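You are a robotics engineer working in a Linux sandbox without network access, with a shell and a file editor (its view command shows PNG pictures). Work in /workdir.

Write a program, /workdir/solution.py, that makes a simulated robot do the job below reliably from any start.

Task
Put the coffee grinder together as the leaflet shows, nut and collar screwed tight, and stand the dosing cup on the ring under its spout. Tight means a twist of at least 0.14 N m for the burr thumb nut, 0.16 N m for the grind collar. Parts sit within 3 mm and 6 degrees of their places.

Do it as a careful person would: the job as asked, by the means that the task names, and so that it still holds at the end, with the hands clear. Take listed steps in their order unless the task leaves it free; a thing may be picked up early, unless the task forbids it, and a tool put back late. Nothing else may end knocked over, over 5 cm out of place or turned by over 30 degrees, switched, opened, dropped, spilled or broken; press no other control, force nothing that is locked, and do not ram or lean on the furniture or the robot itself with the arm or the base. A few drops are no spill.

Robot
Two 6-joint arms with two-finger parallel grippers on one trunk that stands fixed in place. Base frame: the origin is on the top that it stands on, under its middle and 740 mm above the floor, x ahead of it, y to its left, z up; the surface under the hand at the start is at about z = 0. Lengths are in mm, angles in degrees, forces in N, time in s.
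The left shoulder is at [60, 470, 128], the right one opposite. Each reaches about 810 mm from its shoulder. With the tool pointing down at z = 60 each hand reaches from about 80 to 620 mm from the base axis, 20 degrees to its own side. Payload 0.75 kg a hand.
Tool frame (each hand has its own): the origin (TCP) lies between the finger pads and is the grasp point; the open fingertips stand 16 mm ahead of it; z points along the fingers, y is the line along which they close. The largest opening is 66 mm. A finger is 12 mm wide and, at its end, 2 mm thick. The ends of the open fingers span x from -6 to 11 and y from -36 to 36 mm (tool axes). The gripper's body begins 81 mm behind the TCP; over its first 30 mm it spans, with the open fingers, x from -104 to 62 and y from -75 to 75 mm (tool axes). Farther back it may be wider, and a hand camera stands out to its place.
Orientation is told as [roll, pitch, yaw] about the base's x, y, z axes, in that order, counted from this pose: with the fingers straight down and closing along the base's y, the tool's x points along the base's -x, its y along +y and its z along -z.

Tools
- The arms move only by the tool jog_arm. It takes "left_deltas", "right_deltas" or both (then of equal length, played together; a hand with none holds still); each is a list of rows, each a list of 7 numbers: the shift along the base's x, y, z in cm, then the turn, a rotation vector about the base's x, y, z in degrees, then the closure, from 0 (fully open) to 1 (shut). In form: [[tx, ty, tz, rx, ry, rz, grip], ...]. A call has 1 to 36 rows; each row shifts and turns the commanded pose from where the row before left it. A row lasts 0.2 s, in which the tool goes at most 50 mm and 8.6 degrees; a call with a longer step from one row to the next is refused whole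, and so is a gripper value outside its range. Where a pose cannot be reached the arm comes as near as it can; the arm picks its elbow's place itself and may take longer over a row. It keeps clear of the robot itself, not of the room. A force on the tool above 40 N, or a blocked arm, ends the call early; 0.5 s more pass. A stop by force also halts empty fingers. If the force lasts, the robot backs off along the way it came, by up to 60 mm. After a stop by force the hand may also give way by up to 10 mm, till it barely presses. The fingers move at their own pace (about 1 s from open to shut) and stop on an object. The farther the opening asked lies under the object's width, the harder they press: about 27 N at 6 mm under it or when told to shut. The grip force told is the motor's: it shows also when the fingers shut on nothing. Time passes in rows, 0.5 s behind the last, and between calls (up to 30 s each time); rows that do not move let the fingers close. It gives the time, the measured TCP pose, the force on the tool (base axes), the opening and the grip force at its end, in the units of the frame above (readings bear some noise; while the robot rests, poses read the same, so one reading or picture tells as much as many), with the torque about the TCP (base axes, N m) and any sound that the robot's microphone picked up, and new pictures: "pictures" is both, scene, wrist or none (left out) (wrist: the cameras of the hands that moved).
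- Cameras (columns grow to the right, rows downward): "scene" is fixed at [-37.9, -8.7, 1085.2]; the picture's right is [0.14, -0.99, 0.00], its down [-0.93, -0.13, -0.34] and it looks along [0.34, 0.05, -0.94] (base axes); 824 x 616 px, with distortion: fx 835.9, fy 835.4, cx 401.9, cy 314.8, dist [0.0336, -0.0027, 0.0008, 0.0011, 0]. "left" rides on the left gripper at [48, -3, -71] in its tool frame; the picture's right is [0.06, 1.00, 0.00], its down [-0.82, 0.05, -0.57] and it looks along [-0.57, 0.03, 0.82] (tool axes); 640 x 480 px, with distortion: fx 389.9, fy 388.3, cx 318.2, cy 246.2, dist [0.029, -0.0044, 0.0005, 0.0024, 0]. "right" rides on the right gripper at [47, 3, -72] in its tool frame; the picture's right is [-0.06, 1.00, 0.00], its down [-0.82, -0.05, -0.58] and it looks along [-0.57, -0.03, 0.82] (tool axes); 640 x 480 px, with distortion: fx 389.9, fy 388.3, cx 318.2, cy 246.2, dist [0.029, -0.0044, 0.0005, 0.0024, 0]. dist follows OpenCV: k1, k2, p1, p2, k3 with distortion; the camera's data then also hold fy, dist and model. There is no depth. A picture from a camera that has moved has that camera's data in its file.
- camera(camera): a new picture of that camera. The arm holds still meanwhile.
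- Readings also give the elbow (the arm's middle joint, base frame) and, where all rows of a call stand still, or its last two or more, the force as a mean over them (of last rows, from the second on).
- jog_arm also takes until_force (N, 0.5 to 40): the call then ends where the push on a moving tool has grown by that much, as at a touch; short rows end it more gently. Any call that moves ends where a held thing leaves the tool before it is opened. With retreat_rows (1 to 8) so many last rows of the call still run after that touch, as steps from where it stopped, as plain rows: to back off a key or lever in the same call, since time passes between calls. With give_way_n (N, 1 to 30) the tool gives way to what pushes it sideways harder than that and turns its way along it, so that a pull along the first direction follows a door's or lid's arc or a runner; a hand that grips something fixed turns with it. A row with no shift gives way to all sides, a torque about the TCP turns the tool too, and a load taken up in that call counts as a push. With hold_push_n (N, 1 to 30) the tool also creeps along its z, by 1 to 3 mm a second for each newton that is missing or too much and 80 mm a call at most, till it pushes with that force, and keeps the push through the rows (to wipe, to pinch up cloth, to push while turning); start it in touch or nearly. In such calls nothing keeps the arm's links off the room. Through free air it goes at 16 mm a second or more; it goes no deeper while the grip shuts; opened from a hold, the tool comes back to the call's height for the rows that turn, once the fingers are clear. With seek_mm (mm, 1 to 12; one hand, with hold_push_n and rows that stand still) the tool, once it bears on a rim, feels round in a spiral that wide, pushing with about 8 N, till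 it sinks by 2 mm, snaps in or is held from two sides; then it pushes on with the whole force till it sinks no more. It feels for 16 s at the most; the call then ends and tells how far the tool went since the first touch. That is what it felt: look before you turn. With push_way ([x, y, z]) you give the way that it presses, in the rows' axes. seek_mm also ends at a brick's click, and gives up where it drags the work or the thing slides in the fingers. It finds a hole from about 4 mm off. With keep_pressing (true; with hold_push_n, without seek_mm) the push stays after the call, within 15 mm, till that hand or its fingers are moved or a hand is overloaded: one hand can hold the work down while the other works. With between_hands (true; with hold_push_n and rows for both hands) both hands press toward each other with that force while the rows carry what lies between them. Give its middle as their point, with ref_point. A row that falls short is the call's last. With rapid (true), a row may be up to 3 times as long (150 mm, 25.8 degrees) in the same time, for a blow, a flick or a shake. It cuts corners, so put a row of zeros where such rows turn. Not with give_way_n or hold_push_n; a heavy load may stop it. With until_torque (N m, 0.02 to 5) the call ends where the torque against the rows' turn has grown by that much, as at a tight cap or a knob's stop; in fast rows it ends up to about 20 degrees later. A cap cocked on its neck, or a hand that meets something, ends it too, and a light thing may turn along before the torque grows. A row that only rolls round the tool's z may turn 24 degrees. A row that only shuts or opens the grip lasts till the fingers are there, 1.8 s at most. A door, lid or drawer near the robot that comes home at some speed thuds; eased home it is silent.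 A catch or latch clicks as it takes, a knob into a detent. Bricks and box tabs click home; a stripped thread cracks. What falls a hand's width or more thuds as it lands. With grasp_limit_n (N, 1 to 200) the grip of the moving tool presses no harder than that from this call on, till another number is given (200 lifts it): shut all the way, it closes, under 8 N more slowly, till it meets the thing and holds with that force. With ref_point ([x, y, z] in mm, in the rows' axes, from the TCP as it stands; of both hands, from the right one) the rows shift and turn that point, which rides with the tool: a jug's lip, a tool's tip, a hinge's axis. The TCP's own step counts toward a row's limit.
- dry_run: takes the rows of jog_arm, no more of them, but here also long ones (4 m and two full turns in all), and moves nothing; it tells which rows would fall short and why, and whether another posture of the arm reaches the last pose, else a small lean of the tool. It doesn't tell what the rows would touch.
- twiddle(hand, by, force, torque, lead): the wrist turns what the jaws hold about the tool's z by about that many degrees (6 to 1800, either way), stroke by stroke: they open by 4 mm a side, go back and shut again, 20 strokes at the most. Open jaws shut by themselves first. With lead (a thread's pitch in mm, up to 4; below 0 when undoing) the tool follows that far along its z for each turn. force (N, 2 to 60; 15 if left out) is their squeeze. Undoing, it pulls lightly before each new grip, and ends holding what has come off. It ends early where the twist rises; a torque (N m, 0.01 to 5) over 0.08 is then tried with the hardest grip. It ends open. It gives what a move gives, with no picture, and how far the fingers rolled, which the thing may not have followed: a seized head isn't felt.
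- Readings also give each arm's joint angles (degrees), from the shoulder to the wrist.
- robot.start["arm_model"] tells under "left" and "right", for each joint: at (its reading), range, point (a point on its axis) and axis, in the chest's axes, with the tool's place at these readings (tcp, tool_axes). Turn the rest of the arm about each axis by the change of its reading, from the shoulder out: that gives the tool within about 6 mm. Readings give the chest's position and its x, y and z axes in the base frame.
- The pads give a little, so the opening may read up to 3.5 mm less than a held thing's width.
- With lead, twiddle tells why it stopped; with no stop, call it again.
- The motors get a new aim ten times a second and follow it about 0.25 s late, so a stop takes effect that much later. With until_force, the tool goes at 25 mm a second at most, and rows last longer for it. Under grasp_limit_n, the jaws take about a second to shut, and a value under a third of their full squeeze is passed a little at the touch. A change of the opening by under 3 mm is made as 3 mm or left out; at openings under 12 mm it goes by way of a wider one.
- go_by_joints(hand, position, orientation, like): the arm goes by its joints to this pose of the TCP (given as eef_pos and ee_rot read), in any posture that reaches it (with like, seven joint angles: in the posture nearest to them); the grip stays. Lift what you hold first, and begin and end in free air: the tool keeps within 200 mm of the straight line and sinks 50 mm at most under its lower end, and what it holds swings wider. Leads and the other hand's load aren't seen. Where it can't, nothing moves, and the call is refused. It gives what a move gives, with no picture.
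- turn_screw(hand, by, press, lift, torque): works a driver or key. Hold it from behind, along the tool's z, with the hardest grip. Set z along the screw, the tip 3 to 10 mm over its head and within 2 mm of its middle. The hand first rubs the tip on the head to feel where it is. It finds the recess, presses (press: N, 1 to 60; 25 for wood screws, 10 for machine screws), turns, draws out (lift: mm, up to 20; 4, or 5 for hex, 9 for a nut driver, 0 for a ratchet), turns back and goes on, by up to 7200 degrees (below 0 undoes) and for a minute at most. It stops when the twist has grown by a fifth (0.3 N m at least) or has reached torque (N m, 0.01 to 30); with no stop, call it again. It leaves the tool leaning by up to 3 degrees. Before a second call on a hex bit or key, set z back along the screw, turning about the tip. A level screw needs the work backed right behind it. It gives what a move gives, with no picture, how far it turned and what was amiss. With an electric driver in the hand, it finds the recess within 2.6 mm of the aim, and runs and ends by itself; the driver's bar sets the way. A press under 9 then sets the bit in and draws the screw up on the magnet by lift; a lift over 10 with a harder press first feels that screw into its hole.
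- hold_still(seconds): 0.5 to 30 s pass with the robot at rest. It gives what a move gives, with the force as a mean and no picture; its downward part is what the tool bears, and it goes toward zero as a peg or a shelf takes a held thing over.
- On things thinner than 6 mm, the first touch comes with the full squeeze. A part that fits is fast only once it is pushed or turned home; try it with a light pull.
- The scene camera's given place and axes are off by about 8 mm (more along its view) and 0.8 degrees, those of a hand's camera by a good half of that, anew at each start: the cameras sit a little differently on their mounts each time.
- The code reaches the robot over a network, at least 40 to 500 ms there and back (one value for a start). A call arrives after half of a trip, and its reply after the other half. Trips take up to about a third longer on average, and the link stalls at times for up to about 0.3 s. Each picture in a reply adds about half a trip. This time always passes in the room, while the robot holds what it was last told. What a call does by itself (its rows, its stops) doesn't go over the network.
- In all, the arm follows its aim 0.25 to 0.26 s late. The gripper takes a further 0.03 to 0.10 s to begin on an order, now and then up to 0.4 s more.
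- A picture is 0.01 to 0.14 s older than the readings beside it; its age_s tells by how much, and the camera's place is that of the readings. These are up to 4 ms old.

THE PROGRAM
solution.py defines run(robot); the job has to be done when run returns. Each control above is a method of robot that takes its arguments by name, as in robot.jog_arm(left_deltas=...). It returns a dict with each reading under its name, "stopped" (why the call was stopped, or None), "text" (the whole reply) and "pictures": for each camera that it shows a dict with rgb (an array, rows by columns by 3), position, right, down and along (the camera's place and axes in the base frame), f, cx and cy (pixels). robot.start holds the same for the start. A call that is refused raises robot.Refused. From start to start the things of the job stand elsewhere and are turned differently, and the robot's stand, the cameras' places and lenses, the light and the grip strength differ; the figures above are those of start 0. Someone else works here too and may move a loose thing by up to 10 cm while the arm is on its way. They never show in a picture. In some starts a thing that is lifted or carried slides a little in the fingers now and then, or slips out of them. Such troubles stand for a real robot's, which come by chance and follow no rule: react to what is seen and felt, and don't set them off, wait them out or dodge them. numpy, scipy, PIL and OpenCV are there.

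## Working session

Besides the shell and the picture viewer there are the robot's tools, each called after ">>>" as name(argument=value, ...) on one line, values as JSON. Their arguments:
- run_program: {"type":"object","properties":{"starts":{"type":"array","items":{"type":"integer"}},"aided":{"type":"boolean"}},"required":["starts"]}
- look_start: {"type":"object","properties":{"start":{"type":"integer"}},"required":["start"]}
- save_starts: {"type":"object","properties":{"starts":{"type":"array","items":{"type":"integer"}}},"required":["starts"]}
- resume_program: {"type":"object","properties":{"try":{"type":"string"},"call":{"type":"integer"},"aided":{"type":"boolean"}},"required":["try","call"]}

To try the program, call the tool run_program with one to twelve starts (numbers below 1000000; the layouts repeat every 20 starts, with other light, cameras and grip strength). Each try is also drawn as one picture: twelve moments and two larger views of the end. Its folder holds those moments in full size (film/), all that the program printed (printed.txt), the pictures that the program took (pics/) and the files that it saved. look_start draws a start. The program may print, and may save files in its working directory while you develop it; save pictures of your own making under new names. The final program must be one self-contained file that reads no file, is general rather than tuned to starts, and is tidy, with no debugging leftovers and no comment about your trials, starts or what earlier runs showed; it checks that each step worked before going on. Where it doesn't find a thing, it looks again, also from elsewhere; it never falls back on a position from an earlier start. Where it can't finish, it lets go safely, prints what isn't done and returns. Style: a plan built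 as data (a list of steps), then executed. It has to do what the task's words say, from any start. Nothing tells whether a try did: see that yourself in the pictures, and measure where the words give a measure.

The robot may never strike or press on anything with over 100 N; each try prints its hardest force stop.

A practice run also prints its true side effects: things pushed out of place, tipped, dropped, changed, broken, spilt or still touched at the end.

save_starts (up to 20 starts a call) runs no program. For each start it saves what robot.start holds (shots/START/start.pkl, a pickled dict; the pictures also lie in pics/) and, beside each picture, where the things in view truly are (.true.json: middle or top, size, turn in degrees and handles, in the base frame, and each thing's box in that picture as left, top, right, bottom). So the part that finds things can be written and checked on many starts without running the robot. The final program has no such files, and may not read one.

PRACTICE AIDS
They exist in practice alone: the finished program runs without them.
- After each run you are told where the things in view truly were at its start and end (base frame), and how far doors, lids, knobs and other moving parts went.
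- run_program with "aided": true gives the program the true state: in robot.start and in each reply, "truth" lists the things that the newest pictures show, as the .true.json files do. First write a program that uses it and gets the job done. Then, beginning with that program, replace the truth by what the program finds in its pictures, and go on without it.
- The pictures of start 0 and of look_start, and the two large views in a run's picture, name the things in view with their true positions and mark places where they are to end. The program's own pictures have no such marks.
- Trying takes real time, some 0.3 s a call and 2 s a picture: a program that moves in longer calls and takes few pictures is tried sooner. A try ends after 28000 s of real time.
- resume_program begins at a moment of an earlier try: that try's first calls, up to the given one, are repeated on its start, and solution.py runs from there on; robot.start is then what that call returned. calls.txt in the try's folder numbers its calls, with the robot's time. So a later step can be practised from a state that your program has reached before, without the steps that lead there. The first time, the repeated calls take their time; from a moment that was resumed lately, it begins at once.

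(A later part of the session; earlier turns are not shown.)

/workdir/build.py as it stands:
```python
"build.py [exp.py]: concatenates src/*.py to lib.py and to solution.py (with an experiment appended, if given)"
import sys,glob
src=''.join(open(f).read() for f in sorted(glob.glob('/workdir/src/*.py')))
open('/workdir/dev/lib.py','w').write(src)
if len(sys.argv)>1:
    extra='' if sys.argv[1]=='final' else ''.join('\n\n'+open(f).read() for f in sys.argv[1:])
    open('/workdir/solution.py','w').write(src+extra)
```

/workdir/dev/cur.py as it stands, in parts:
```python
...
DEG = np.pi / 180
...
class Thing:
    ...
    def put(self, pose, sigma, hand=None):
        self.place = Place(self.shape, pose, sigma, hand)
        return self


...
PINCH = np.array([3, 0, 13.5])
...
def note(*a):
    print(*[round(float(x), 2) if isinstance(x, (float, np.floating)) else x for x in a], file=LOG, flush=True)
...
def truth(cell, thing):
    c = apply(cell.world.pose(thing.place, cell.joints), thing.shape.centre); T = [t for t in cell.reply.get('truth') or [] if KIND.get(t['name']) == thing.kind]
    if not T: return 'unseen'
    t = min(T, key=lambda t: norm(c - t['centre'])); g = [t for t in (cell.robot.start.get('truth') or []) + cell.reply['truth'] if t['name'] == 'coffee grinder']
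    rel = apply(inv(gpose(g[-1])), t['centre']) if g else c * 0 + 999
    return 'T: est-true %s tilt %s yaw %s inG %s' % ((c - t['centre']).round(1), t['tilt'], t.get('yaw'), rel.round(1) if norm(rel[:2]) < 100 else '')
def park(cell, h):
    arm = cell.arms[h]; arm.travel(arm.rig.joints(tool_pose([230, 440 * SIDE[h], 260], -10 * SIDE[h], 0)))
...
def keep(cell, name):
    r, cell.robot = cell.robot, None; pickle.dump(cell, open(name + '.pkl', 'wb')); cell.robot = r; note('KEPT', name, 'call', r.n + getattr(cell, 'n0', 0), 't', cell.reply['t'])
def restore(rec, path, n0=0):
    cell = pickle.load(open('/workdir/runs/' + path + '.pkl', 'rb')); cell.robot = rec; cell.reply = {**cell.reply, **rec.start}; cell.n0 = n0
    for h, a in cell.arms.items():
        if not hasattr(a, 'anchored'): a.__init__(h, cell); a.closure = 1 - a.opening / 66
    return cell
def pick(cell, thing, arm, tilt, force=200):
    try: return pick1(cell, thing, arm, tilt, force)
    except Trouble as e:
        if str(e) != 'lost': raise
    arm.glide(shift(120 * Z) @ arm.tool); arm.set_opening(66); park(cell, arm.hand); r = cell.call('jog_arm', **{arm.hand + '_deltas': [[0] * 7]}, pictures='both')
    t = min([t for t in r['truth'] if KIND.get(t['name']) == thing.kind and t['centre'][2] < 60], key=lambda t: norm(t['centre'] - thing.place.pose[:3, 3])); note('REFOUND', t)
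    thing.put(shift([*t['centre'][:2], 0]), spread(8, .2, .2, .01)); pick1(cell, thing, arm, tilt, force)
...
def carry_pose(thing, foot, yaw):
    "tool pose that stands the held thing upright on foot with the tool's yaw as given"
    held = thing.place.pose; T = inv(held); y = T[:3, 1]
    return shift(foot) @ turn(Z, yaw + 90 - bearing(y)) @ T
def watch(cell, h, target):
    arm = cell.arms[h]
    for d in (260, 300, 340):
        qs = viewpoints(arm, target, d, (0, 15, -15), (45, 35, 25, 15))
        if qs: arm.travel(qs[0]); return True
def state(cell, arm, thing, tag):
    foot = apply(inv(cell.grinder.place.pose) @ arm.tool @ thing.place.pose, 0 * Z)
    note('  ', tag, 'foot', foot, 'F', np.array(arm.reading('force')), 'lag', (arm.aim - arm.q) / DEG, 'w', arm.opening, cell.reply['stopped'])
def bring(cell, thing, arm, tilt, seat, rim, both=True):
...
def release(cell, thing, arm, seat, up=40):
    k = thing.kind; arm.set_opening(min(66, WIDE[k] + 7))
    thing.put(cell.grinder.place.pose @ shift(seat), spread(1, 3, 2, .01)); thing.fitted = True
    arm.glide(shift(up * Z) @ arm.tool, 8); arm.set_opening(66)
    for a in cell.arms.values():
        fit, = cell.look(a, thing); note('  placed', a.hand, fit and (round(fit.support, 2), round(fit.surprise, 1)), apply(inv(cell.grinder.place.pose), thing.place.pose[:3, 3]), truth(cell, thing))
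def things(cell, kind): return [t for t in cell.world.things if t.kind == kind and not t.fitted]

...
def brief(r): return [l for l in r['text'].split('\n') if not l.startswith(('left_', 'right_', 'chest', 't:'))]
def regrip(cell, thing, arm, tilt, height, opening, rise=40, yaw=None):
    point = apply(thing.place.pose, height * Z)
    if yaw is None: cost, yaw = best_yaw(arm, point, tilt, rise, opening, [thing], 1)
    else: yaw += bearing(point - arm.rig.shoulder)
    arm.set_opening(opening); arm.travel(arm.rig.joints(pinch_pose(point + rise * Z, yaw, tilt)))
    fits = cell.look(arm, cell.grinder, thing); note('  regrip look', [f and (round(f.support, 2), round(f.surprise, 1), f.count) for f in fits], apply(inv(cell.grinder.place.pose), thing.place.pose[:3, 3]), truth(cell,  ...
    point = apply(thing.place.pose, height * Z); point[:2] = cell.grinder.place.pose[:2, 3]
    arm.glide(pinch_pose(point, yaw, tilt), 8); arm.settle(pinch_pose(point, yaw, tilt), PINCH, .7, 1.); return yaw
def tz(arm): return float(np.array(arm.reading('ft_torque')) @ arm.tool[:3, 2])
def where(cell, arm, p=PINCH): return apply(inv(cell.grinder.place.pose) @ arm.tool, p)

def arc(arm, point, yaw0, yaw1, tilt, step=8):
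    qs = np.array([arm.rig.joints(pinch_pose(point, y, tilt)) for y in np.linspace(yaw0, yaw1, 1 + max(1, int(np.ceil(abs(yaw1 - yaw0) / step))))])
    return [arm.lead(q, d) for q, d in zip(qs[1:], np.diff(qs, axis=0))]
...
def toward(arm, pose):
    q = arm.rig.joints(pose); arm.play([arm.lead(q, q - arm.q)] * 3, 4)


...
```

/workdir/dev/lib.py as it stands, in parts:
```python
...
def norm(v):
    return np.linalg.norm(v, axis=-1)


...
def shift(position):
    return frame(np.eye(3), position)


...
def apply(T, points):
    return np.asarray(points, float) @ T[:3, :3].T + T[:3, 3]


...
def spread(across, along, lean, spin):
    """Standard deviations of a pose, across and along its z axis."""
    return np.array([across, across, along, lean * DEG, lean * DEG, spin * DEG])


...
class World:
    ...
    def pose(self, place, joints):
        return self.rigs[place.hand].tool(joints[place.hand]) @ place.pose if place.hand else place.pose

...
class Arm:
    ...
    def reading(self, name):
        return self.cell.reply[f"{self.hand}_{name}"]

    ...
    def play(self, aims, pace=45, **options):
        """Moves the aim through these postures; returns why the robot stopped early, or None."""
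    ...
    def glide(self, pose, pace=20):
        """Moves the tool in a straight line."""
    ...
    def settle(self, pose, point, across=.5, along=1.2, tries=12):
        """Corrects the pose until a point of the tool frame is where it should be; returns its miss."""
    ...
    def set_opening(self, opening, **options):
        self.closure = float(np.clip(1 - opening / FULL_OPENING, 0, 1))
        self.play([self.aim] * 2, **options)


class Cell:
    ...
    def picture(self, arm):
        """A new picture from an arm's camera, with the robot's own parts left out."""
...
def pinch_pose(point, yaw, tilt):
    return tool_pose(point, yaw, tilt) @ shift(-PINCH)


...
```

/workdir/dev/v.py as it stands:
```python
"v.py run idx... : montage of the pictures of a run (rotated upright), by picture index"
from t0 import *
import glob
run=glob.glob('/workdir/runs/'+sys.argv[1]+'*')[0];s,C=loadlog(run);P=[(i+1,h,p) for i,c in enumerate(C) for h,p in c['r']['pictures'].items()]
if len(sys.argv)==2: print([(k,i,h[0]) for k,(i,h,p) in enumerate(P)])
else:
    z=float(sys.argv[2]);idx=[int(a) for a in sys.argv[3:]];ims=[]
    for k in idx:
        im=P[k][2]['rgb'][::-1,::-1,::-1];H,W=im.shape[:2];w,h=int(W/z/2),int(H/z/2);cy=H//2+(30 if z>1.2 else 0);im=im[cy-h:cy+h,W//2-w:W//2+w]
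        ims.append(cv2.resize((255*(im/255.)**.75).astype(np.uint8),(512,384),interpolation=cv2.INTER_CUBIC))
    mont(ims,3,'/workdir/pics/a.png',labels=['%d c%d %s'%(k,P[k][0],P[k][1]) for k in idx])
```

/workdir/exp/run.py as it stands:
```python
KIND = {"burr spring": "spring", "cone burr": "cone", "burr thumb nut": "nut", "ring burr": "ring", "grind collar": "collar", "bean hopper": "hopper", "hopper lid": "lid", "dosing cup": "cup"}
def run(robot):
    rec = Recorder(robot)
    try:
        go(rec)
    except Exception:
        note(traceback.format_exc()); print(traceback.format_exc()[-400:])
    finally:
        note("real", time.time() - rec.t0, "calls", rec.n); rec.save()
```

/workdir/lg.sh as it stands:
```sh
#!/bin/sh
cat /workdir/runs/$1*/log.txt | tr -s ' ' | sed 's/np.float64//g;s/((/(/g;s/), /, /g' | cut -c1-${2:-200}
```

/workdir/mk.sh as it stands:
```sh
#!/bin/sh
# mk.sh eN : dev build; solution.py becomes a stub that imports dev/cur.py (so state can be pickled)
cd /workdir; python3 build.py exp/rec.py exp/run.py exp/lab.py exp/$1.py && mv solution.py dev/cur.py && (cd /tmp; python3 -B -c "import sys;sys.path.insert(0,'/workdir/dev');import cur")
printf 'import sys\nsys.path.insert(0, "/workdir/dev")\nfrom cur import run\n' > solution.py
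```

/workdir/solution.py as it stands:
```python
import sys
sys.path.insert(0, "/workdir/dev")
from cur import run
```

```bash
cd /workdir; cat > exp/e12.py <<'E'
def go(rec):
    cell = restore(rec, '022_start0/collarturned', 541); L = cell.arms['left']; G = cell.grinder; R = cell.arms['right']
    t = things(cell, 'collar')[0]; R.set_opening(66); t.put(G.place.pose @ shift(141 * Z), spread(.5, 1, .5, .01)); R.glide(shift(25 * Z) @ R.tool, 8)
    yaw0 = regrip(cell, t, R, 0, 44, 66, rise=18, yaw=140); total = 120; z = 141 + 44; tight = 0
    for k in range(14):
        point = apply(G.place.pose, z * Z)
        if k: R.set_opening(66); R.play(arc(R, point, yaw0 - 280, yaw0, 0)); miss = where(cell, R); R.settle(pinch_pose(point, yaw0, 0), PINCH, .9, 1.3)
        else: miss = 0
        R.set_opening(0, grasp_limit_n=15); out = []; z0 = where(cell, R)[2]
        for y in range(0, 280, 40):
            R.play(arc(R, apply(G.place.pose, where(cell, R)[2] * Z), yaw0 - y, yaw0 - y - 40, 0)); out.append(tz(R)); total += 40
            if abs(out[-1]) > .2: tight += 1; cell.picture(L); note('  ', out[-1], where(cell, R), truth(cell, t), brief(cell.reply))
            if tight == 3: break
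        note(k, total, 'back', miss, 'tz', np.array(out), where(cell, R), R.opening, R.reading('gripper_force'), np.array(R.reading('force'))); z += where(cell, R)[2] - z0
        cell.picture(L); note('  ', truth(cell, t), [(x['centre'], x['yaw']) for x in cell.reply['truth'] if 'coffee' in x['name'] or 'ring burr' in x['name']])
        if tight == 3: break
        keep(cell, 'stroke%d' % k)
    keep(cell, 'tight')
E
./mk.sh e12
```

```text
(no output)
```

>>> resume_program(try="022_start0", call=541, aided=true)

```text
start 0: the program ran to its end; ended at 1160 s after 144 calls; force stops 0; side effects: gr collar is still touched; picture: runs/023_start0/film.png
truly, at the start (base frame, mm): coffee grinder middle [281.0, -39.0, 85.0], turned -88.0 degrees; burr spring middle [383.0, 88.0, 13.0], turned 110.0 degrees; burr spring middle [274.0, 100.0, 13.0], turned 157.0 degrees; burr spring middle [310.0, 175.0, 13.0], turned 147.0 degrees; cone burr middle [140.0, 113.0, 17.0], turned 33.0 degrees; ring burr middle [229.0, 424.0, 15.0], turned -87.0 degrees; bean hopper middle [499.0, -72.0, 34.0], turned 159.0 degrees; hopper lid middle [399.0, -363.0, 14.0], turned 127.0 degrees; dosing cup middle [483.0, -216.0, 29.0], turned 134.0 degrees; burr thumb nut middle [245.0, 135.0, 8.0], turned -128.0 degrees; grind collar middle [274.0, -246.0, 26.0], turned -84.0 degrees; spring block middle [370.0, 225.0, 8.0], turned -90.0 degrees; grinder leaflet middle [567.0, 273.0, 133.0], turned -100.0 degrees
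truly, at the end (base frame, mm): coffee grinder middle [271.0, -29.0, 85.0], turned -95.0 degrees; cone burr middle [299.0, -32.0, 144.0], turned -17.0 degrees; ring burr middle [299.0, -32.0, 154.0], turned -70.0 degrees; bean hopper middle [499.0, -72.0, 34.0], turned 159.0 degrees; hopper lid middle [399.0, -363.0, 14.0], turned 127.0 degrees; dosing cup middle [483.0, -216.0, 29.0], turned 134.0 degrees; burr thumb nut middle [299.0, -32.0, 169.0], turned -173.0 degrees; grind collar middle [299.0, -32.0, 163.0], turned -27.0 degrees; spring block middle [370.0, 225.0, 8.0], turned -90.0 degrees; grinder leaflet middle [567.0, 273.0, 133.0], turned -100.0 degrees
```

```bash
cd /workdir; ./lg.sh 023 220 | grep -v settle; python3 dev/v.py 023
```

```text
 regrip look [(0.82, 1.5, 29, (0.75, 0.3, 229)] [ 0.05 0.12 141.08] T: est-true [ 1.3 0.6 -0.1] tilt 0 yaw -139.0 inG [ -0. -1. 167.]
0 400 back 0 tz [-0.04 -0.08 -0.03 -0.05 -0.02 -0.04 -0.06] [ 0.53 -0.03 184.86] 57.0 12.5 [ 6. 6.4 -3.3]
 T: est-true [1.3 0.6 0.9] tilt 0 yaw -58.0 inG [ -0. -1. 166.] [([281.0, -39.0, 85.0], -88.0, ([309.0, -38.0, 154.0], -59.0)]
KEPT stroke0 call 558 t 892.5
1 680 back [ 0.18 0.9 184.66] tz [-0.06 -0.06 -0.02 -0.06 -0.01 -0.05 -0.1 ] [ -0.07 -0.17 182.88] 55.8 12.8 [5.5 8.3 1.9]
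 T: est-true [1.3 0.6 1.9] tilt 0 yaw 21.0 inG [ -0. -1. 165.] [([281.0, -39.0, 85.0], -88.0, ([309.0, -38.0, 154.0], -59.0)]
KEPT stroke1 call 571 t 917.4
2 960 back [ -0.66 0.45 181.67] tz [-0.07 -0.05 -0.07 -0.06 -0.05 0.02 -0.07] [ -0.9 -0.62 180.27] 56.7 12.8 [11.1 15.9 2.6]
 T: est-true [1.3 0.6 2.9] tilt 0 yaw 102.0 inG [ -0. -1. 164.] [([281.0, -39.0, 85.0], -88.0, ([309.0, -38.0, 154.0], -59.0)]
KEPT stroke2 call 582 t 940.3
 -0.61 [ 0.72 -0.87 181.98] T: est-true [1.3 0.6 3.9] tilt 0 yaw -35.0 inG [ -0. -1. 163.] ["left joints allow a turn about the tool's z of: [180.0, -170.0]"]
 -0.26 [ -8.31 -13.43 182.01] T: est-true [-1.7 -8.4 3.9] tilt 0 yaw -44.0 inG [ 0.1 -0.8 163. ] ["left joints allow a turn about the tool's z of: [180.0, -170.0]"]
3 1240 back [ 0.24 1.07 181.25] tz [ 0. -0.04 -0.2 -0.61 -0.26 -0.04 -0.04] [-12.71 -21.65 197.21] 0.0 20.8 [2.5 3. 2.8]
 T: est-true [6.3 2.6 3.9] tilt 0 yaw -36.0 inG [ -0.5 -1. 163. ] [([276.0, -41.0, 85.0], -89.0, ([304.0, -41.0, 154.0], -64.0)]
KEPT stroke3 call 596 t 967.8
4 1520 back [ -0.17 -0.06 205.96] tz [ 0.01 -0.05 0.01 0.02 0. -0.07 -0.03] [ -2.19 -1.28 212.25] 0.0 4.5 [ 2.5 4.1 -1.8]
 T: est-true [6.3 2.6 3.9] tilt 0 yaw -36.0 inG [ -0.5 -1. 163. ] [([276.0, -41.0, 85.0], -89.0, ([304.0, -41.0, 154.0], -64.0)]
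KEPT stroke4 call 612 t 999.1
5 1800 back [ -0.06 2.16 213.1 ] tz [-0. 0.02 -0.01 -0.03 -0.05 -0.02 -0.01] [ -1.26 -1.8 202.05] 0.0 4.9 [5.3 8.5 1.3]
 T: est-true [6.3 2.6 3.9] tilt 0 yaw -36.0 inG [ -0.5 -1. 163. ] [([276.0, -41.0, 85.0], -89.0, ([304.0, -41.0, 154.0], -64.0)]
KEPT stroke5 call 625 t 1026.2
6 2080 back [ 2.26 0.59 199.68] tz [-0.06 0.01 0.03 -0.03 -0.02 -0.03 -0.01] [ -2.89 -1.56 200.64] 0.0 0.1 [4.8 8.5 2.6]
 T: est-true [6.3 2.6 3.9] tilt 0 yaw -36.0 inG [ -0.5 -1. 163. ] [([276.0, -41.0, 85.0], -89.0, ([304.0, -41.0, 154.0], -64.0)]
KEPT stroke6 call 638 t 1053.9
7 2360 back [ -0.56 1.36 201.5 ] tz [-0.05 0. -0.02 0.01 -0.01 -0.04 -0.02] [ -2.32 -1.79 200.61] 0.0 8.8 [ 7.7 13.2 4.1]
 T: est-true [6.3 2.6 3.9] tilt 0 yaw -36.0 inG [ -0.5 -1. 163. ] [([276.0, -41.0, 85.0], -89.0, ([304.0, -41.0, 154.0], -64.0)]
KEPT stroke7 call 651 t 1081.6
8 2640 back [ 0.79 0.72 199.79] tz [ 0.01 -0.03 -0.03 -0.02 -0.01 0.01 -0.02] [ -1.66 -1.38 193.43] 0.0 9.4 [ 4.3 6.9 -0.2]
 T: est-true [6.3 2.6 3.9] tilt 0 yaw -36.0 inG [ -0.5 -1. 163. ] [([276.0, -41.0, 85.0], -89.0, ([304.0, -41.0, 154.0], -64.0)]
KEPT stroke8 call 663 t 1108.3
9 2920 back [ -0.02 0.59 193.41] tz [-0.03 0.01 -0.02 0.01 0. -0.02 -0.01] [ -2.3 -2.09 189.24] 0.0 0.0 [ 3.6 5.5 -0.8]
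 T: est-true [6.3 2.6 3.9] tilt 0 yaw -36.0 inG [ -0.5 -1. 163. ] [([276.0, -41.0, 85.0], -89.0, ([304.0, -41.0, 154.0], -64.0)]
KEPT stroke9 call 674 t 1133.2
 -0.26 [ -8.64 -12.68 187.45] T: est-true [11.3 -5.4 3.9] tilt 0 yaw -27.0 inG [ 0.5 -0.8 163. ] ["left joints allow a turn about the tool's z of: [180.0, -170.0]"]
10 3160 back [ 0.52 -0.11 189.03] tz [-0.04 -0.04 -0.06 -0.06 -0.06 -0.26] [ -8.64 -12.68 187.45] 55.8 13.0 [ 6.6 21.4 4.1]
 T: est-true [11.3 -5.4 3.9] tilt 0 yaw -27.0 inG [ 0.5 -0.8 163. ] [([271.0, -29.0, 85.0], -95.0, ([299.0, -32.0, 154.0], -70.0)]
KEPT tight call 685 t 1159.8
real 368.42 calls 144
[(0, 5, 'r'), (1, 17, 'l'), (2, 30, 'l'), (3, 41, 'l'), (4, 50, 'l'), (5, 52, 'l'), (6, 55, 'l'), (7, 71, 'l'), (8, 84, 'l'), (9, 97, 'l'), (10, 110, 'l'), (11, 122, 'l'), (12, 133, 'l'), (13, 143, 'l'), (14, 144, 'l')]
```

```bash
cd /workdir
cat > exp/e13.py <<'E'
def go(rec):
    cell = restore(rec, '022_start0/collarturned', 541); L = cell.arms['left']; G = cell.grinder; R = cell.arms['right']
    t = things(cell, 'collar')[0]; R.set_opening(66); t.put(G.place.pose @ shift(141 * Z), spread(.5, 1, .5, .01)); R.glide(shift(25 * Z) @ R.tool, 8); park(cell, 'right'); park(cell, 'left')
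    yaw0 = regrip(cell, t, L, 30, 44.5, 66, rise=18, yaw=55); watch(cell, 'right', apply(G.place.pose, 160 * Z)); total = 120; tight = 0
    for k in range(11):
        point = apply(G.place.pose, (141.5 + 44.5 - total / 240) * Z)
        if k: L.set_opening(66); L.play(arc(L, point, yaw0 - 110, yaw0, 30)); miss = where(cell, L); L.settle(pinch_pose(point, yaw0, 30), PINCH, .9, 1.3)
        else: miss = 0
        L.set_opening(0, grasp_limit_n=13 if k % 2 else 20); out = [tz(L)]; lag = []; mz = []; far = 0
        for y in range(0, 110, 10):
            L.play(arc(L, point, yaw0 - y, yaw0 - y - 10, 30, 5)); out.append(tz(L)); total += 10; lag.append((L.aim - L.q)[5] / DEG); mz.append(L.reading('ft_torque')[2]); far = max(far, norm(where(cell, L)[:2]))
            if out[-1] < -.45: tight = 1; break
        note(k, total, 'back', miss, 'far', far, where(cell, L), L.opening); note('   tz', np.array(out)); note('   mz', np.array(mz)); note('   lag', np.array(lag))
        cell.picture(R); note('  ', truth(cell, t), [(x['centre'], x['yaw']) for x in cell.reply['truth'] if 'coffee' in x['name']])
        if tight: break
    L.set_opening(66); L.glide(shift(30 * Z) @ L.tool, 8); t.put(G.place.pose @ shift(137 * Z), spread(.5, 1, .5, .01)); t.fitted = True; park(cell, 'left'); keep(cell, 'tight')
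    for kind, tilt, z, rim in (('hopper', 25, 176.5, 189), ('lid', 30, 237.5, 245)):
        t = things(cell, kind)[0]; pick(cell, t, R, tilt, 15); seat = z * Z; foot = lambda: t.place.pose[:3, 3]
        yaw, at = bring(cell, t, R, tilt, seat, rim); keep(cell, kind + 'hover')
        for h in (rim - 3, rim - 7, z - 3, z - 6):
            toward(R, carry_pose(t, at(h), yaw)); state(cell, R, t, h); cell.picture(L); note(truth(cell, t))
        release(cell, t, R, seat); park(cell, 'left'); keep(cell, kind)
E
./mk.sh e13
```

```text
(no output)
```

>>> resume_program(try="022_start0", call=541, aided=true)

```text
start 0: the program ran to its end; ended at 1214 s after 254 calls; force stops 0; side effects: none; picture: runs/024_start0/film.png
truly, at the start (base frame, mm): coffee grinder middle [281.0, -39.0, 85.0], turned -88.0 degrees; burr spring middle [383.0, 88.0, 13.0], turned 110.0 degrees; burr spring middle [274.0, 100.0, 13.0], turned 157.0 degrees; burr spring middle [310.0, 175.0, 13.0], turned 147.0 degrees; cone burr middle [140.0, 113.0, 17.0], turned 33.0 degrees; ring burr middle [229.0, 424.0, 15.0], turned -87.0 degrees; bean hopper middle [499.0, -72.0, 34.0], turned 159.0 degrees; hopper lid middle [399.0, -363.0, 14.0], turned 127.0 degrees; dosing cup middle [483.0, -216.0, 29.0], turned 134.0 degrees; burr thumb nut middle [245.0, 135.0, 8.0], turned -128.0 degrees; grind collar middle [274.0, -246.0, 26.0], turned -84.0 degrees; spring block middle [370.0, 225.0, 8.0], turned -90.0 degrees; grinder leaflet middle [567.0, 273.0, 133.0], turned -100.0 degrees
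truly, at the end (base frame, mm): coffee grinder middle [281.0, -39.0, 85.0], turned -88.0 degrees; bean hopper middle [310.0, -38.0, 211.0], turned 143.0 degrees; hopper lid middle [310.0, -38.0, 252.0], turned -161.0 degrees; dosing cup middle [483.0, -216.0, 29.0], turned 134.0 degrees; grind collar middle [309.0, -38.0, 163.0], turned -34.0 degrees; spring block middle [370.0, 225.0, 8.0], turned -90.0 degrees; grinder leaflet middle [567.0, 273.0, 133.0], turned -100.0 degrees
```

```bash
cd /workdir; ./lg.sh 024 180 | grep -v settle; python3 dev/v.py 024
```

```text
 regrip look [None, (0.74, 0.6, 160)] [ 0.1 -0.15 140.74] T: est-true [ 0.9 0.5 -0.5] tilt 0 yaw -139.0 inG [ -0. -1. 167.]
0 230 back 0 far 0.56 [ -0.06 -0.08 185.13] 56.4
 tz [-0.1 0. 0.02 -0.15 -0.11 -0.1 -0.13 -0.1 -0.09 0.05 -0.01 -0.05]
 mz [0.13 0.15 0.14 0.1 0.08 0.08 0.08 0.11 0.13 0.16 0.2 ]
 lag [0.47 0.2 1.08 1. 1.17 1.19 1.22 0.77 0.21 0.18 0.23]
 T: est-true [ 0.9 0.5 -0.5] tilt 0 yaw 111.0 inG [ -0. -1. 167.] [([281.0, -39.0, 85.0], -88.0)]
1 340 back [ 0.66 -0.98 184.04] far 0.95 [ -0.38 0.39 183.41] 55.8
 tz [ 0.03 0.13 -0.02 -0.07 -0.08 -0.01 -0.04 0.03 0.07 0.09 0.05 0.05]
 mz [0.17 0.18 0.14 0.11 0.08 0.07 0.1 0.1 0.13 0.14 0.19]
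 lag [ 0.1 0.19 0.44 0.56 0.63 0.6 0.14 -0.22 -0.13 -0.03 -0.09]
 T: est-true [0.9 0.5 0.5] tilt 0 yaw 4.0 inG [ -0. -1. 166.] [([281.0, -39.0, 85.0], -88.0)]
2 450 back [ 0.26 0.4 183.93] far 0.73 [ 0.69 -0.23 183.72] 56.1
 tz [ 0.02 -0.03 -0.1 -0.09 -0.14 -0.04 -0.12 -0.09 -0.13 -0. -0.21 0.02]
 mz [0.17 0.2 0.13 0.17 0.07 0.08 0.1 0.14 0.17 0.22 0.15]
 lag [0.06 0.66 0.63 1.04 0.64 0.95 1.02 0.77 0.57 0.53 0.27]
 T: est-true [0.9 0.5 0.5] tilt 0 yaw -105.0 inG [ -0. -1. 166.] [([281.0, -39.0, 85.0], -88.0)]
3 560 back [ 0.44 -0.9 183.14] far 0.72 [ -0.03 0.07 182.52] 56.7
 tz [-0.01 -0.04 0.01 -0.13 -0.1 -0.04 -0.07 -0.12 0.05 0.04 0.02 -0.03]
 mz [0.18 0.13 0.16 0.1 0.08 0.08 0.12 0.07 0.12 0.19 0.22]
 lag [0.7 0.65 0.92 1.14 0.85 0.79 1.27 0.6 0.21 0.38 0.15]
 T: est-true [0.9 0.5 1.5] tilt 0 yaw 154.0 inG [ -0. -1. 165.] [([281.0, -39.0, 85.0], -88.0)]
4 670 back [ -0.95 0.25 182.04] far 0.9 [ 0.64 -0.32 182.51] 56.4
 tz [-0.02 -0.03 -0.04 -0.07 -0.06 -0.08 -0.08 0.05 -0.06 0.05 -0.03 -0.02]
 mz [0.17 0.17 0.15 0.13 0.08 0.06 0.07 0.1 0.14 0.19 0.17]
 lag [0.24 0.82 0.74 0.91 0.67 0.98 0.71 0.82 0.52 0.26 0.3 ]
 T: est-true [0.9 0.5 1.5] tilt 0 yaw 75.0 inG [ -0. -1. 165.] [([281.0, -39.0, 85.0], -88.0)]
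5 780 back [ -1.52 0.52 182.73] far 0.39 [ 0.36 -0.1 181.9 ] 56.1
 tz [-0. 0.1 0.07 -0.06 -0.04 -0. -0.03 -0.01 -0.05 -0.08 -0.08 -0.06]
 mz [0.17 0.16 0.14 0.11 0.07 0.05 0.08 0.1 0.17 0.16 0.19]
 lag [-0.14 0.5 0.92 1. 0.69 0.41 0.3 0.61 0.64 0.51 0.68]
 T: est-true [0.9 0.5 1.5] tilt 0 yaw -19.0 inG [ -0. -1. 165.] [([281.0, -39.0, 85.0], -88.0)]
6 890 back [ 0.01 -0.63 182.55] far 0.99 [ 0.86 -0.48 182.23] 56.1
 tz [-0.01 -0.1 -0.13 -0.09 -0.04 -0.18 -0.05 -0.09 -0.04 -0.1 -0.11 -0.06]
 mz [0.18 0.19 0.16 0.11 0.09 0.08 0.12 0.11 0.14 0.17 0.18]
 lag [0.8 1.01 0.98 0.59 1.48 0.38 0.79 0.98 0.91 0.79 0.44]
 T: est-true [0.9 0.5 2.5] tilt 0 yaw -128.0 inG [ -0. -1. 164.] [([281.0, -39.0, 85.0], -88.0)]
7 1000 back [ 0.94 0.23 182.84] far 1.69 [ -1.11 0.74 181.91] 56.7
 tz [ 0.07 -0.05 -0.08 -0.05 -0.05 -0.01 -0.04 -0.06 -0.1 0.05 -0.06 0.08]
 mz [0.16 0.18 0.14 0.12 0.06 0.04 0.08 0.15 0.14 0.16 0.15]
 lag [0.63 0.96 0.85 0.39 0.62 0.62 0.61 0.68 0.57 0.81 0.21]
 T: est-true [0.9 0.5 2.5] tilt 0 yaw 124.0 inG [ -0. -1. 164.] [([281.0, -39.0, 85.0], -88.0)]
8 1110 back [ -0.87 -0.05 182.04] far 0.69 [ -0.07 0.01 181.52] 56.7
 tz [ 0.03 -0.08 0.04 -0.03 -0.14 -0.08 -0.04 -0.06 -0.03 -0.1 0.03 -0.02]
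 mz [0.2 0.15 0.14 0.13 0.08 0.03 0.09 0.1 0.15 0.16 0.2 ]
 lag [0.45 0.37 0.48 1.1 0.83 1.03 0.91 0.96 0.94 0.28 0.4 ]
 T: est-true [0.9 0.5 3.5] tilt 0 yaw 19.0 inG [ -0. -1. 163.] [([281.0, -39.0, 85.0], -88.0)]
9 1220 back [ -0.69 0.71 181.43] far 1.74 [ 0.76 -0.4 180.92] 56.7
 tz [-0.01 -0.03 -0.01 -0.07 -0.15 -0.18 -0.19 -0.39 -0.22 -0.36 -0.19 -0.45]
 mz [0.15 0.11 0.11 0.17 0.26 0.31 0.52 0.35 0.52 0.41 0.67]
 lag [0.43 0.44 0.72 1.1 1.05 1.5 1.84 1.19 1.91 0.95 2.02]
 T: est-true [0.9 0.5 3.5] tilt 0 yaw -35.0 inG [ -0. -1. 163.] [([281.0, -39.0, 85.0], -88.0)]
KEPT tight call 721 t 1098.4
PICK hopper right 25 30.0
 view (0.72, 0.6) [499.02 -72.41 -0.02] T: est-true [ 0. -0.4 -0.1] tilt 0 yaw 159.0 inG 
 view (0.72, 0.6) [499.01 -72.28 -0.03] T: est-true [ 0. -0.2 -0.1] tilt 0 yaw 159.0 inG 
 hover (0.68, 0.8) [498.97 -72.18 -0.03]
 at (0.6, 0.8) [ 4.09 0.47 14.52]
 width 57.3 12.9
 held (0.61, 0.8) [-0.02 -0.11 -0.26 -0.12 0.66 0. ] 57.3 T: est-true [-0.1 -0.2 -0.7] tilt 0 yaw 159.0 inG 
BRING hopper 0.07
 look right [None, (0.57, 2.2, 117)] [ 0.19 -0.01 0.21 -0.03 -0.22 -0. ] T: est-true [ 0.3 -0.1 0.2] tilt 1 yaw 148.0 inG [ -1. 0.1 228. ]
 look left [(0.87, 0.9, 47, (0.8, 1.9, 108)] [ 0.22 -0.03 -0.06 -0.06 -0.18 -0. ] T: est-true [ 1.4 -0.1 0.1] tilt 1 yaw 148.0 inG [ -1. -0.9 228. ]
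KEPT hopperhover call 746 t 1132.7
 186 foot [ -0.23 0. 186.98] F [-0.3 -0.1 7.6] lag [-0.01 0.1 -0.56 0.24 0.15 -0.29] w 57.3 None
T: est-true [ 1.1 -0.3 0.9] tilt 1 yaw 148.0 inG [ -1. -0.9 220. ]
 182 foot [ -0.23 0.5 182.24] F [1. 1.7 4.3] lag [ 0.28 -0.22 -0.18 -0.05 -0.21 -0.05] w 57.3 None
T: est-true [ 1.6 1. -0.1] tilt 1 yaw 148.0 inG [ -0. -1. 216.]
 173.5 foot [ -0.49 0.05 177.59] F [ 5.4 10.8 5.3] lag [ 0.05 -1.96 0.13 0.08 -0.47 0.32] w 57.3 None
T: est-true [1.2 0.8 0.5] tilt 1 yaw 148.0 inG [ -0. -1. 211.]
 170.5 foot [ -1.13 0.76 177.22] F [ 1.5 0.4 15.7] lag [ 0.32 0.37 -0.02 -0.2 -0.05 0.07] w 57.3 None
T: est-true [0.6 1.4 0.2] tilt 0 yaw 148.0 inG [ 0. 0. 211.]
 placed left (0.87, 0.3) [ -0.09 0.04 177.1 ] T: est-true [0. 1.3 0. ] tilt 0 yaw 148.0 inG [ 0. 0. 211.]
 placed right (0.7, 2.0) [ 0.2 0.26 177.09] T: est-true [0.3 0.8 0. ] tilt 0 yaw 148.0 inG [ 0. 0. 211.]
KEPT hopper call 760 t 1154.4
PICK lid right 30 -30.0
 view (0.78, 1.0) [ 399.26 -362.71 -0.02] T: est-true [ 0.2 0.3 -0. ] tilt 0 yaw 127.0 inG 
 view (0.66, 1.0) [ 399.05 -363.12 0.01] T: est-true [ 0. -0.1 0. ] tilt 0 yaw 127.0 inG 
 hover (0.58, 1.7) [ 398.97 -363.11 0.03]
 at (0.69, 1.0) [ 2.7 0.11 13.8 ]
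 width 17.1 12.5
 held (0.62, 0.6) [ 0.09 0.1 0.07 0.24 -0.27 0. ] 17.1 T: est-true [0.5 0. 0.3] tilt 0 yaw 127.0 inG 
BRING lid 0.08
 look right [None, (0.61, 1.0, 121)] [-0.12 0.06 0.01 0.09 0.13 0. ] T: est-true [0.7 0.9 0.1] tilt 0 yaw -160.0 inG [ 1. -0. 265.]
 look left [(0.81, 0.9, 23, (0.76, 2.7, 114)] [-0.13 -0.03 0.05 -0.16 0.11 -0. ] T: est-true [0.6 1.6 0.1] tilt 0 yaw -160.0 inG [ 2. -0.1 265. ]
KEPT lidhover call 781 t 1191.2
 242 foot [ 0.84 -0.44 243.15] F [ 5.8 10.6 4.3] lag [ 0.1 -1.91 -0.48 0.06 -0.04 0.04] w 17.1 None
T: est-true [0.7 0.8 0.1] tilt 0 yaw -160.0 inG [ 1. -1. 257.]
 238 foot [ 0.22 -0.2 239.63] F [1.1 2. 4.4] lag [ 0.28 -0.03 -0.35 -0.03 -0.01 -0.14] w 17.1 None
T: est-true [0.7 1.6 0.3] tilt 1 yaw -160.0 inG [ 1. -1. 253.]
 234.5 foot [ 0.13 -0.03 238.07] F [0.1 1.7 9.2] lag [ 0.07 -0.01 -0.04 0.09 -0.23 0.08] w 17.1 None
T: est-true [1. 0.6 0. ] tilt 0 yaw -160.0 inG [ -0. -1. 252.]
 231.5 foot [ -1.01 0.55 237.81] F [ 1.9 4.3 14.7] lag [ 0.39 -0. 0.33 -0.29 -0.21 0.46] w 17.1 None
T: est-true [ 1.5 0.7 -0.2] tilt 0 yaw -161.0 inG [ -1. -0.9 252. ]
 placed left (0.76, 1.1) [ 0.29 0.68 238.32] T: est-true [0.6 0.7 0.3] tilt 0 yaw -161.0 inG [ 0. 0. 252.]
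 placed right (0.66, 1.0) [ -0.25 0.65 238.39] T: est-true [0.6 1.2 0.4] tilt 0 yaw -161.0 inG [ 0. 0. 252.]
KEPT lid call 795 t 1213.5
real 594.0 calls 254
[(0, 7, 'l'), (1, 26, 'r'), (2, 47, 'r'), (3, 62, 'r'), (4, 81, 'r'), (5, 98, 'r'), (6, 114, 'r'), (7, 129, 'r'), (8, 146, 'r'), (9, 161, 'r'), (10, 177, 'r'), (11, 183, 'r'), (12, 185, 'r'), (13, 189, 'r'), (14, 195, 'r'), (15, 198, 'r'), (16, 203, 'r'), (17, 204, 'l'), (18, 207, 'l'), (19, 209, 'l'), (20, 211, 'l'), (21, 213, 'l'), (22, 217, 'l'), (23, 218, 'r'), (24, 222, 'r'), (25, 224, 'r'), (26, 228, 'r'), (27, 231, 'r'), (28, 234, 'r'), (29, 238, 'r'), (30, 239, 'l'), (31, 242, 'l'), (32, 244, 'l'), (33, 246, 'l'), (34, 248, 'l'), (35, 252, 'l'), (36, 253, 'r')]
```

```bash
cd /workdir; ls; ls src exp dev runs; wc -l src/*.py exp/*.py
```

```text
build.py
dev
exp
lg.sh
log.txt
mk.sh
pics
runs
shots
solution.py
src
start0
dev:
__pycache__
b1.py
ba.py
ba2.py
base.py
cur.py
f0.py
f1.py
g0.py
g1.pkl
g1.py
g2.pkl
g2.py
g3.pkl
g3.py
k0.py
k1.py
k2.py
k3.py
lib.py
mont.py
p0.py
pics
runs
s1.py
sfm.py
t0.py
t1.py
v.py
vis.py

exp:
e1.py
e10.py
e11.py
e12.py
e13.py
e2.py
e3.py
e4.py
e5.py
e6.py
e7.py
e8.py
e9.py
lab.py
rec.py
run.py

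runs:
002_start0
003_start0
003_start1
004_start0
004_start4
004_start8
005_start8
006_start8
007_start0
007_start1
007_start2
008_start0
009_start0
010_start0
011_start0
012_start0
013_start0
014_start0
015_start0
016_start0
017_start0
018_start0
019_start0
020_start0
021_start0
022_start0
023_start0
024_start0

src:
10_geometry.py
20_shapes.py
30_vision.py
40_world.py
50_motion.py
60_skills.py
  163 src/10_geometry.py
  180 src/20_shapes.py
  177 src/30_vision.py
  128 src/40_world.py
  282 src/50_motion.py
   39 src/60_skills.py
   30 exp/e1.py
   16 exp/e10.py
   14 exp/e11.py
   18 exp/e12.py
   22 exp/e13.py
   26 exp/e2.py
   12 exp/e3.py
   14 exp/e4.py
   10 exp/e5.py
   20 exp/e6.py
   13 exp/e7.py
   33 exp/e8.py
   13 exp/e9.py
  129 exp/lab.py
   17 exp/rec.py
    9 exp/run.py
 1365 total
```

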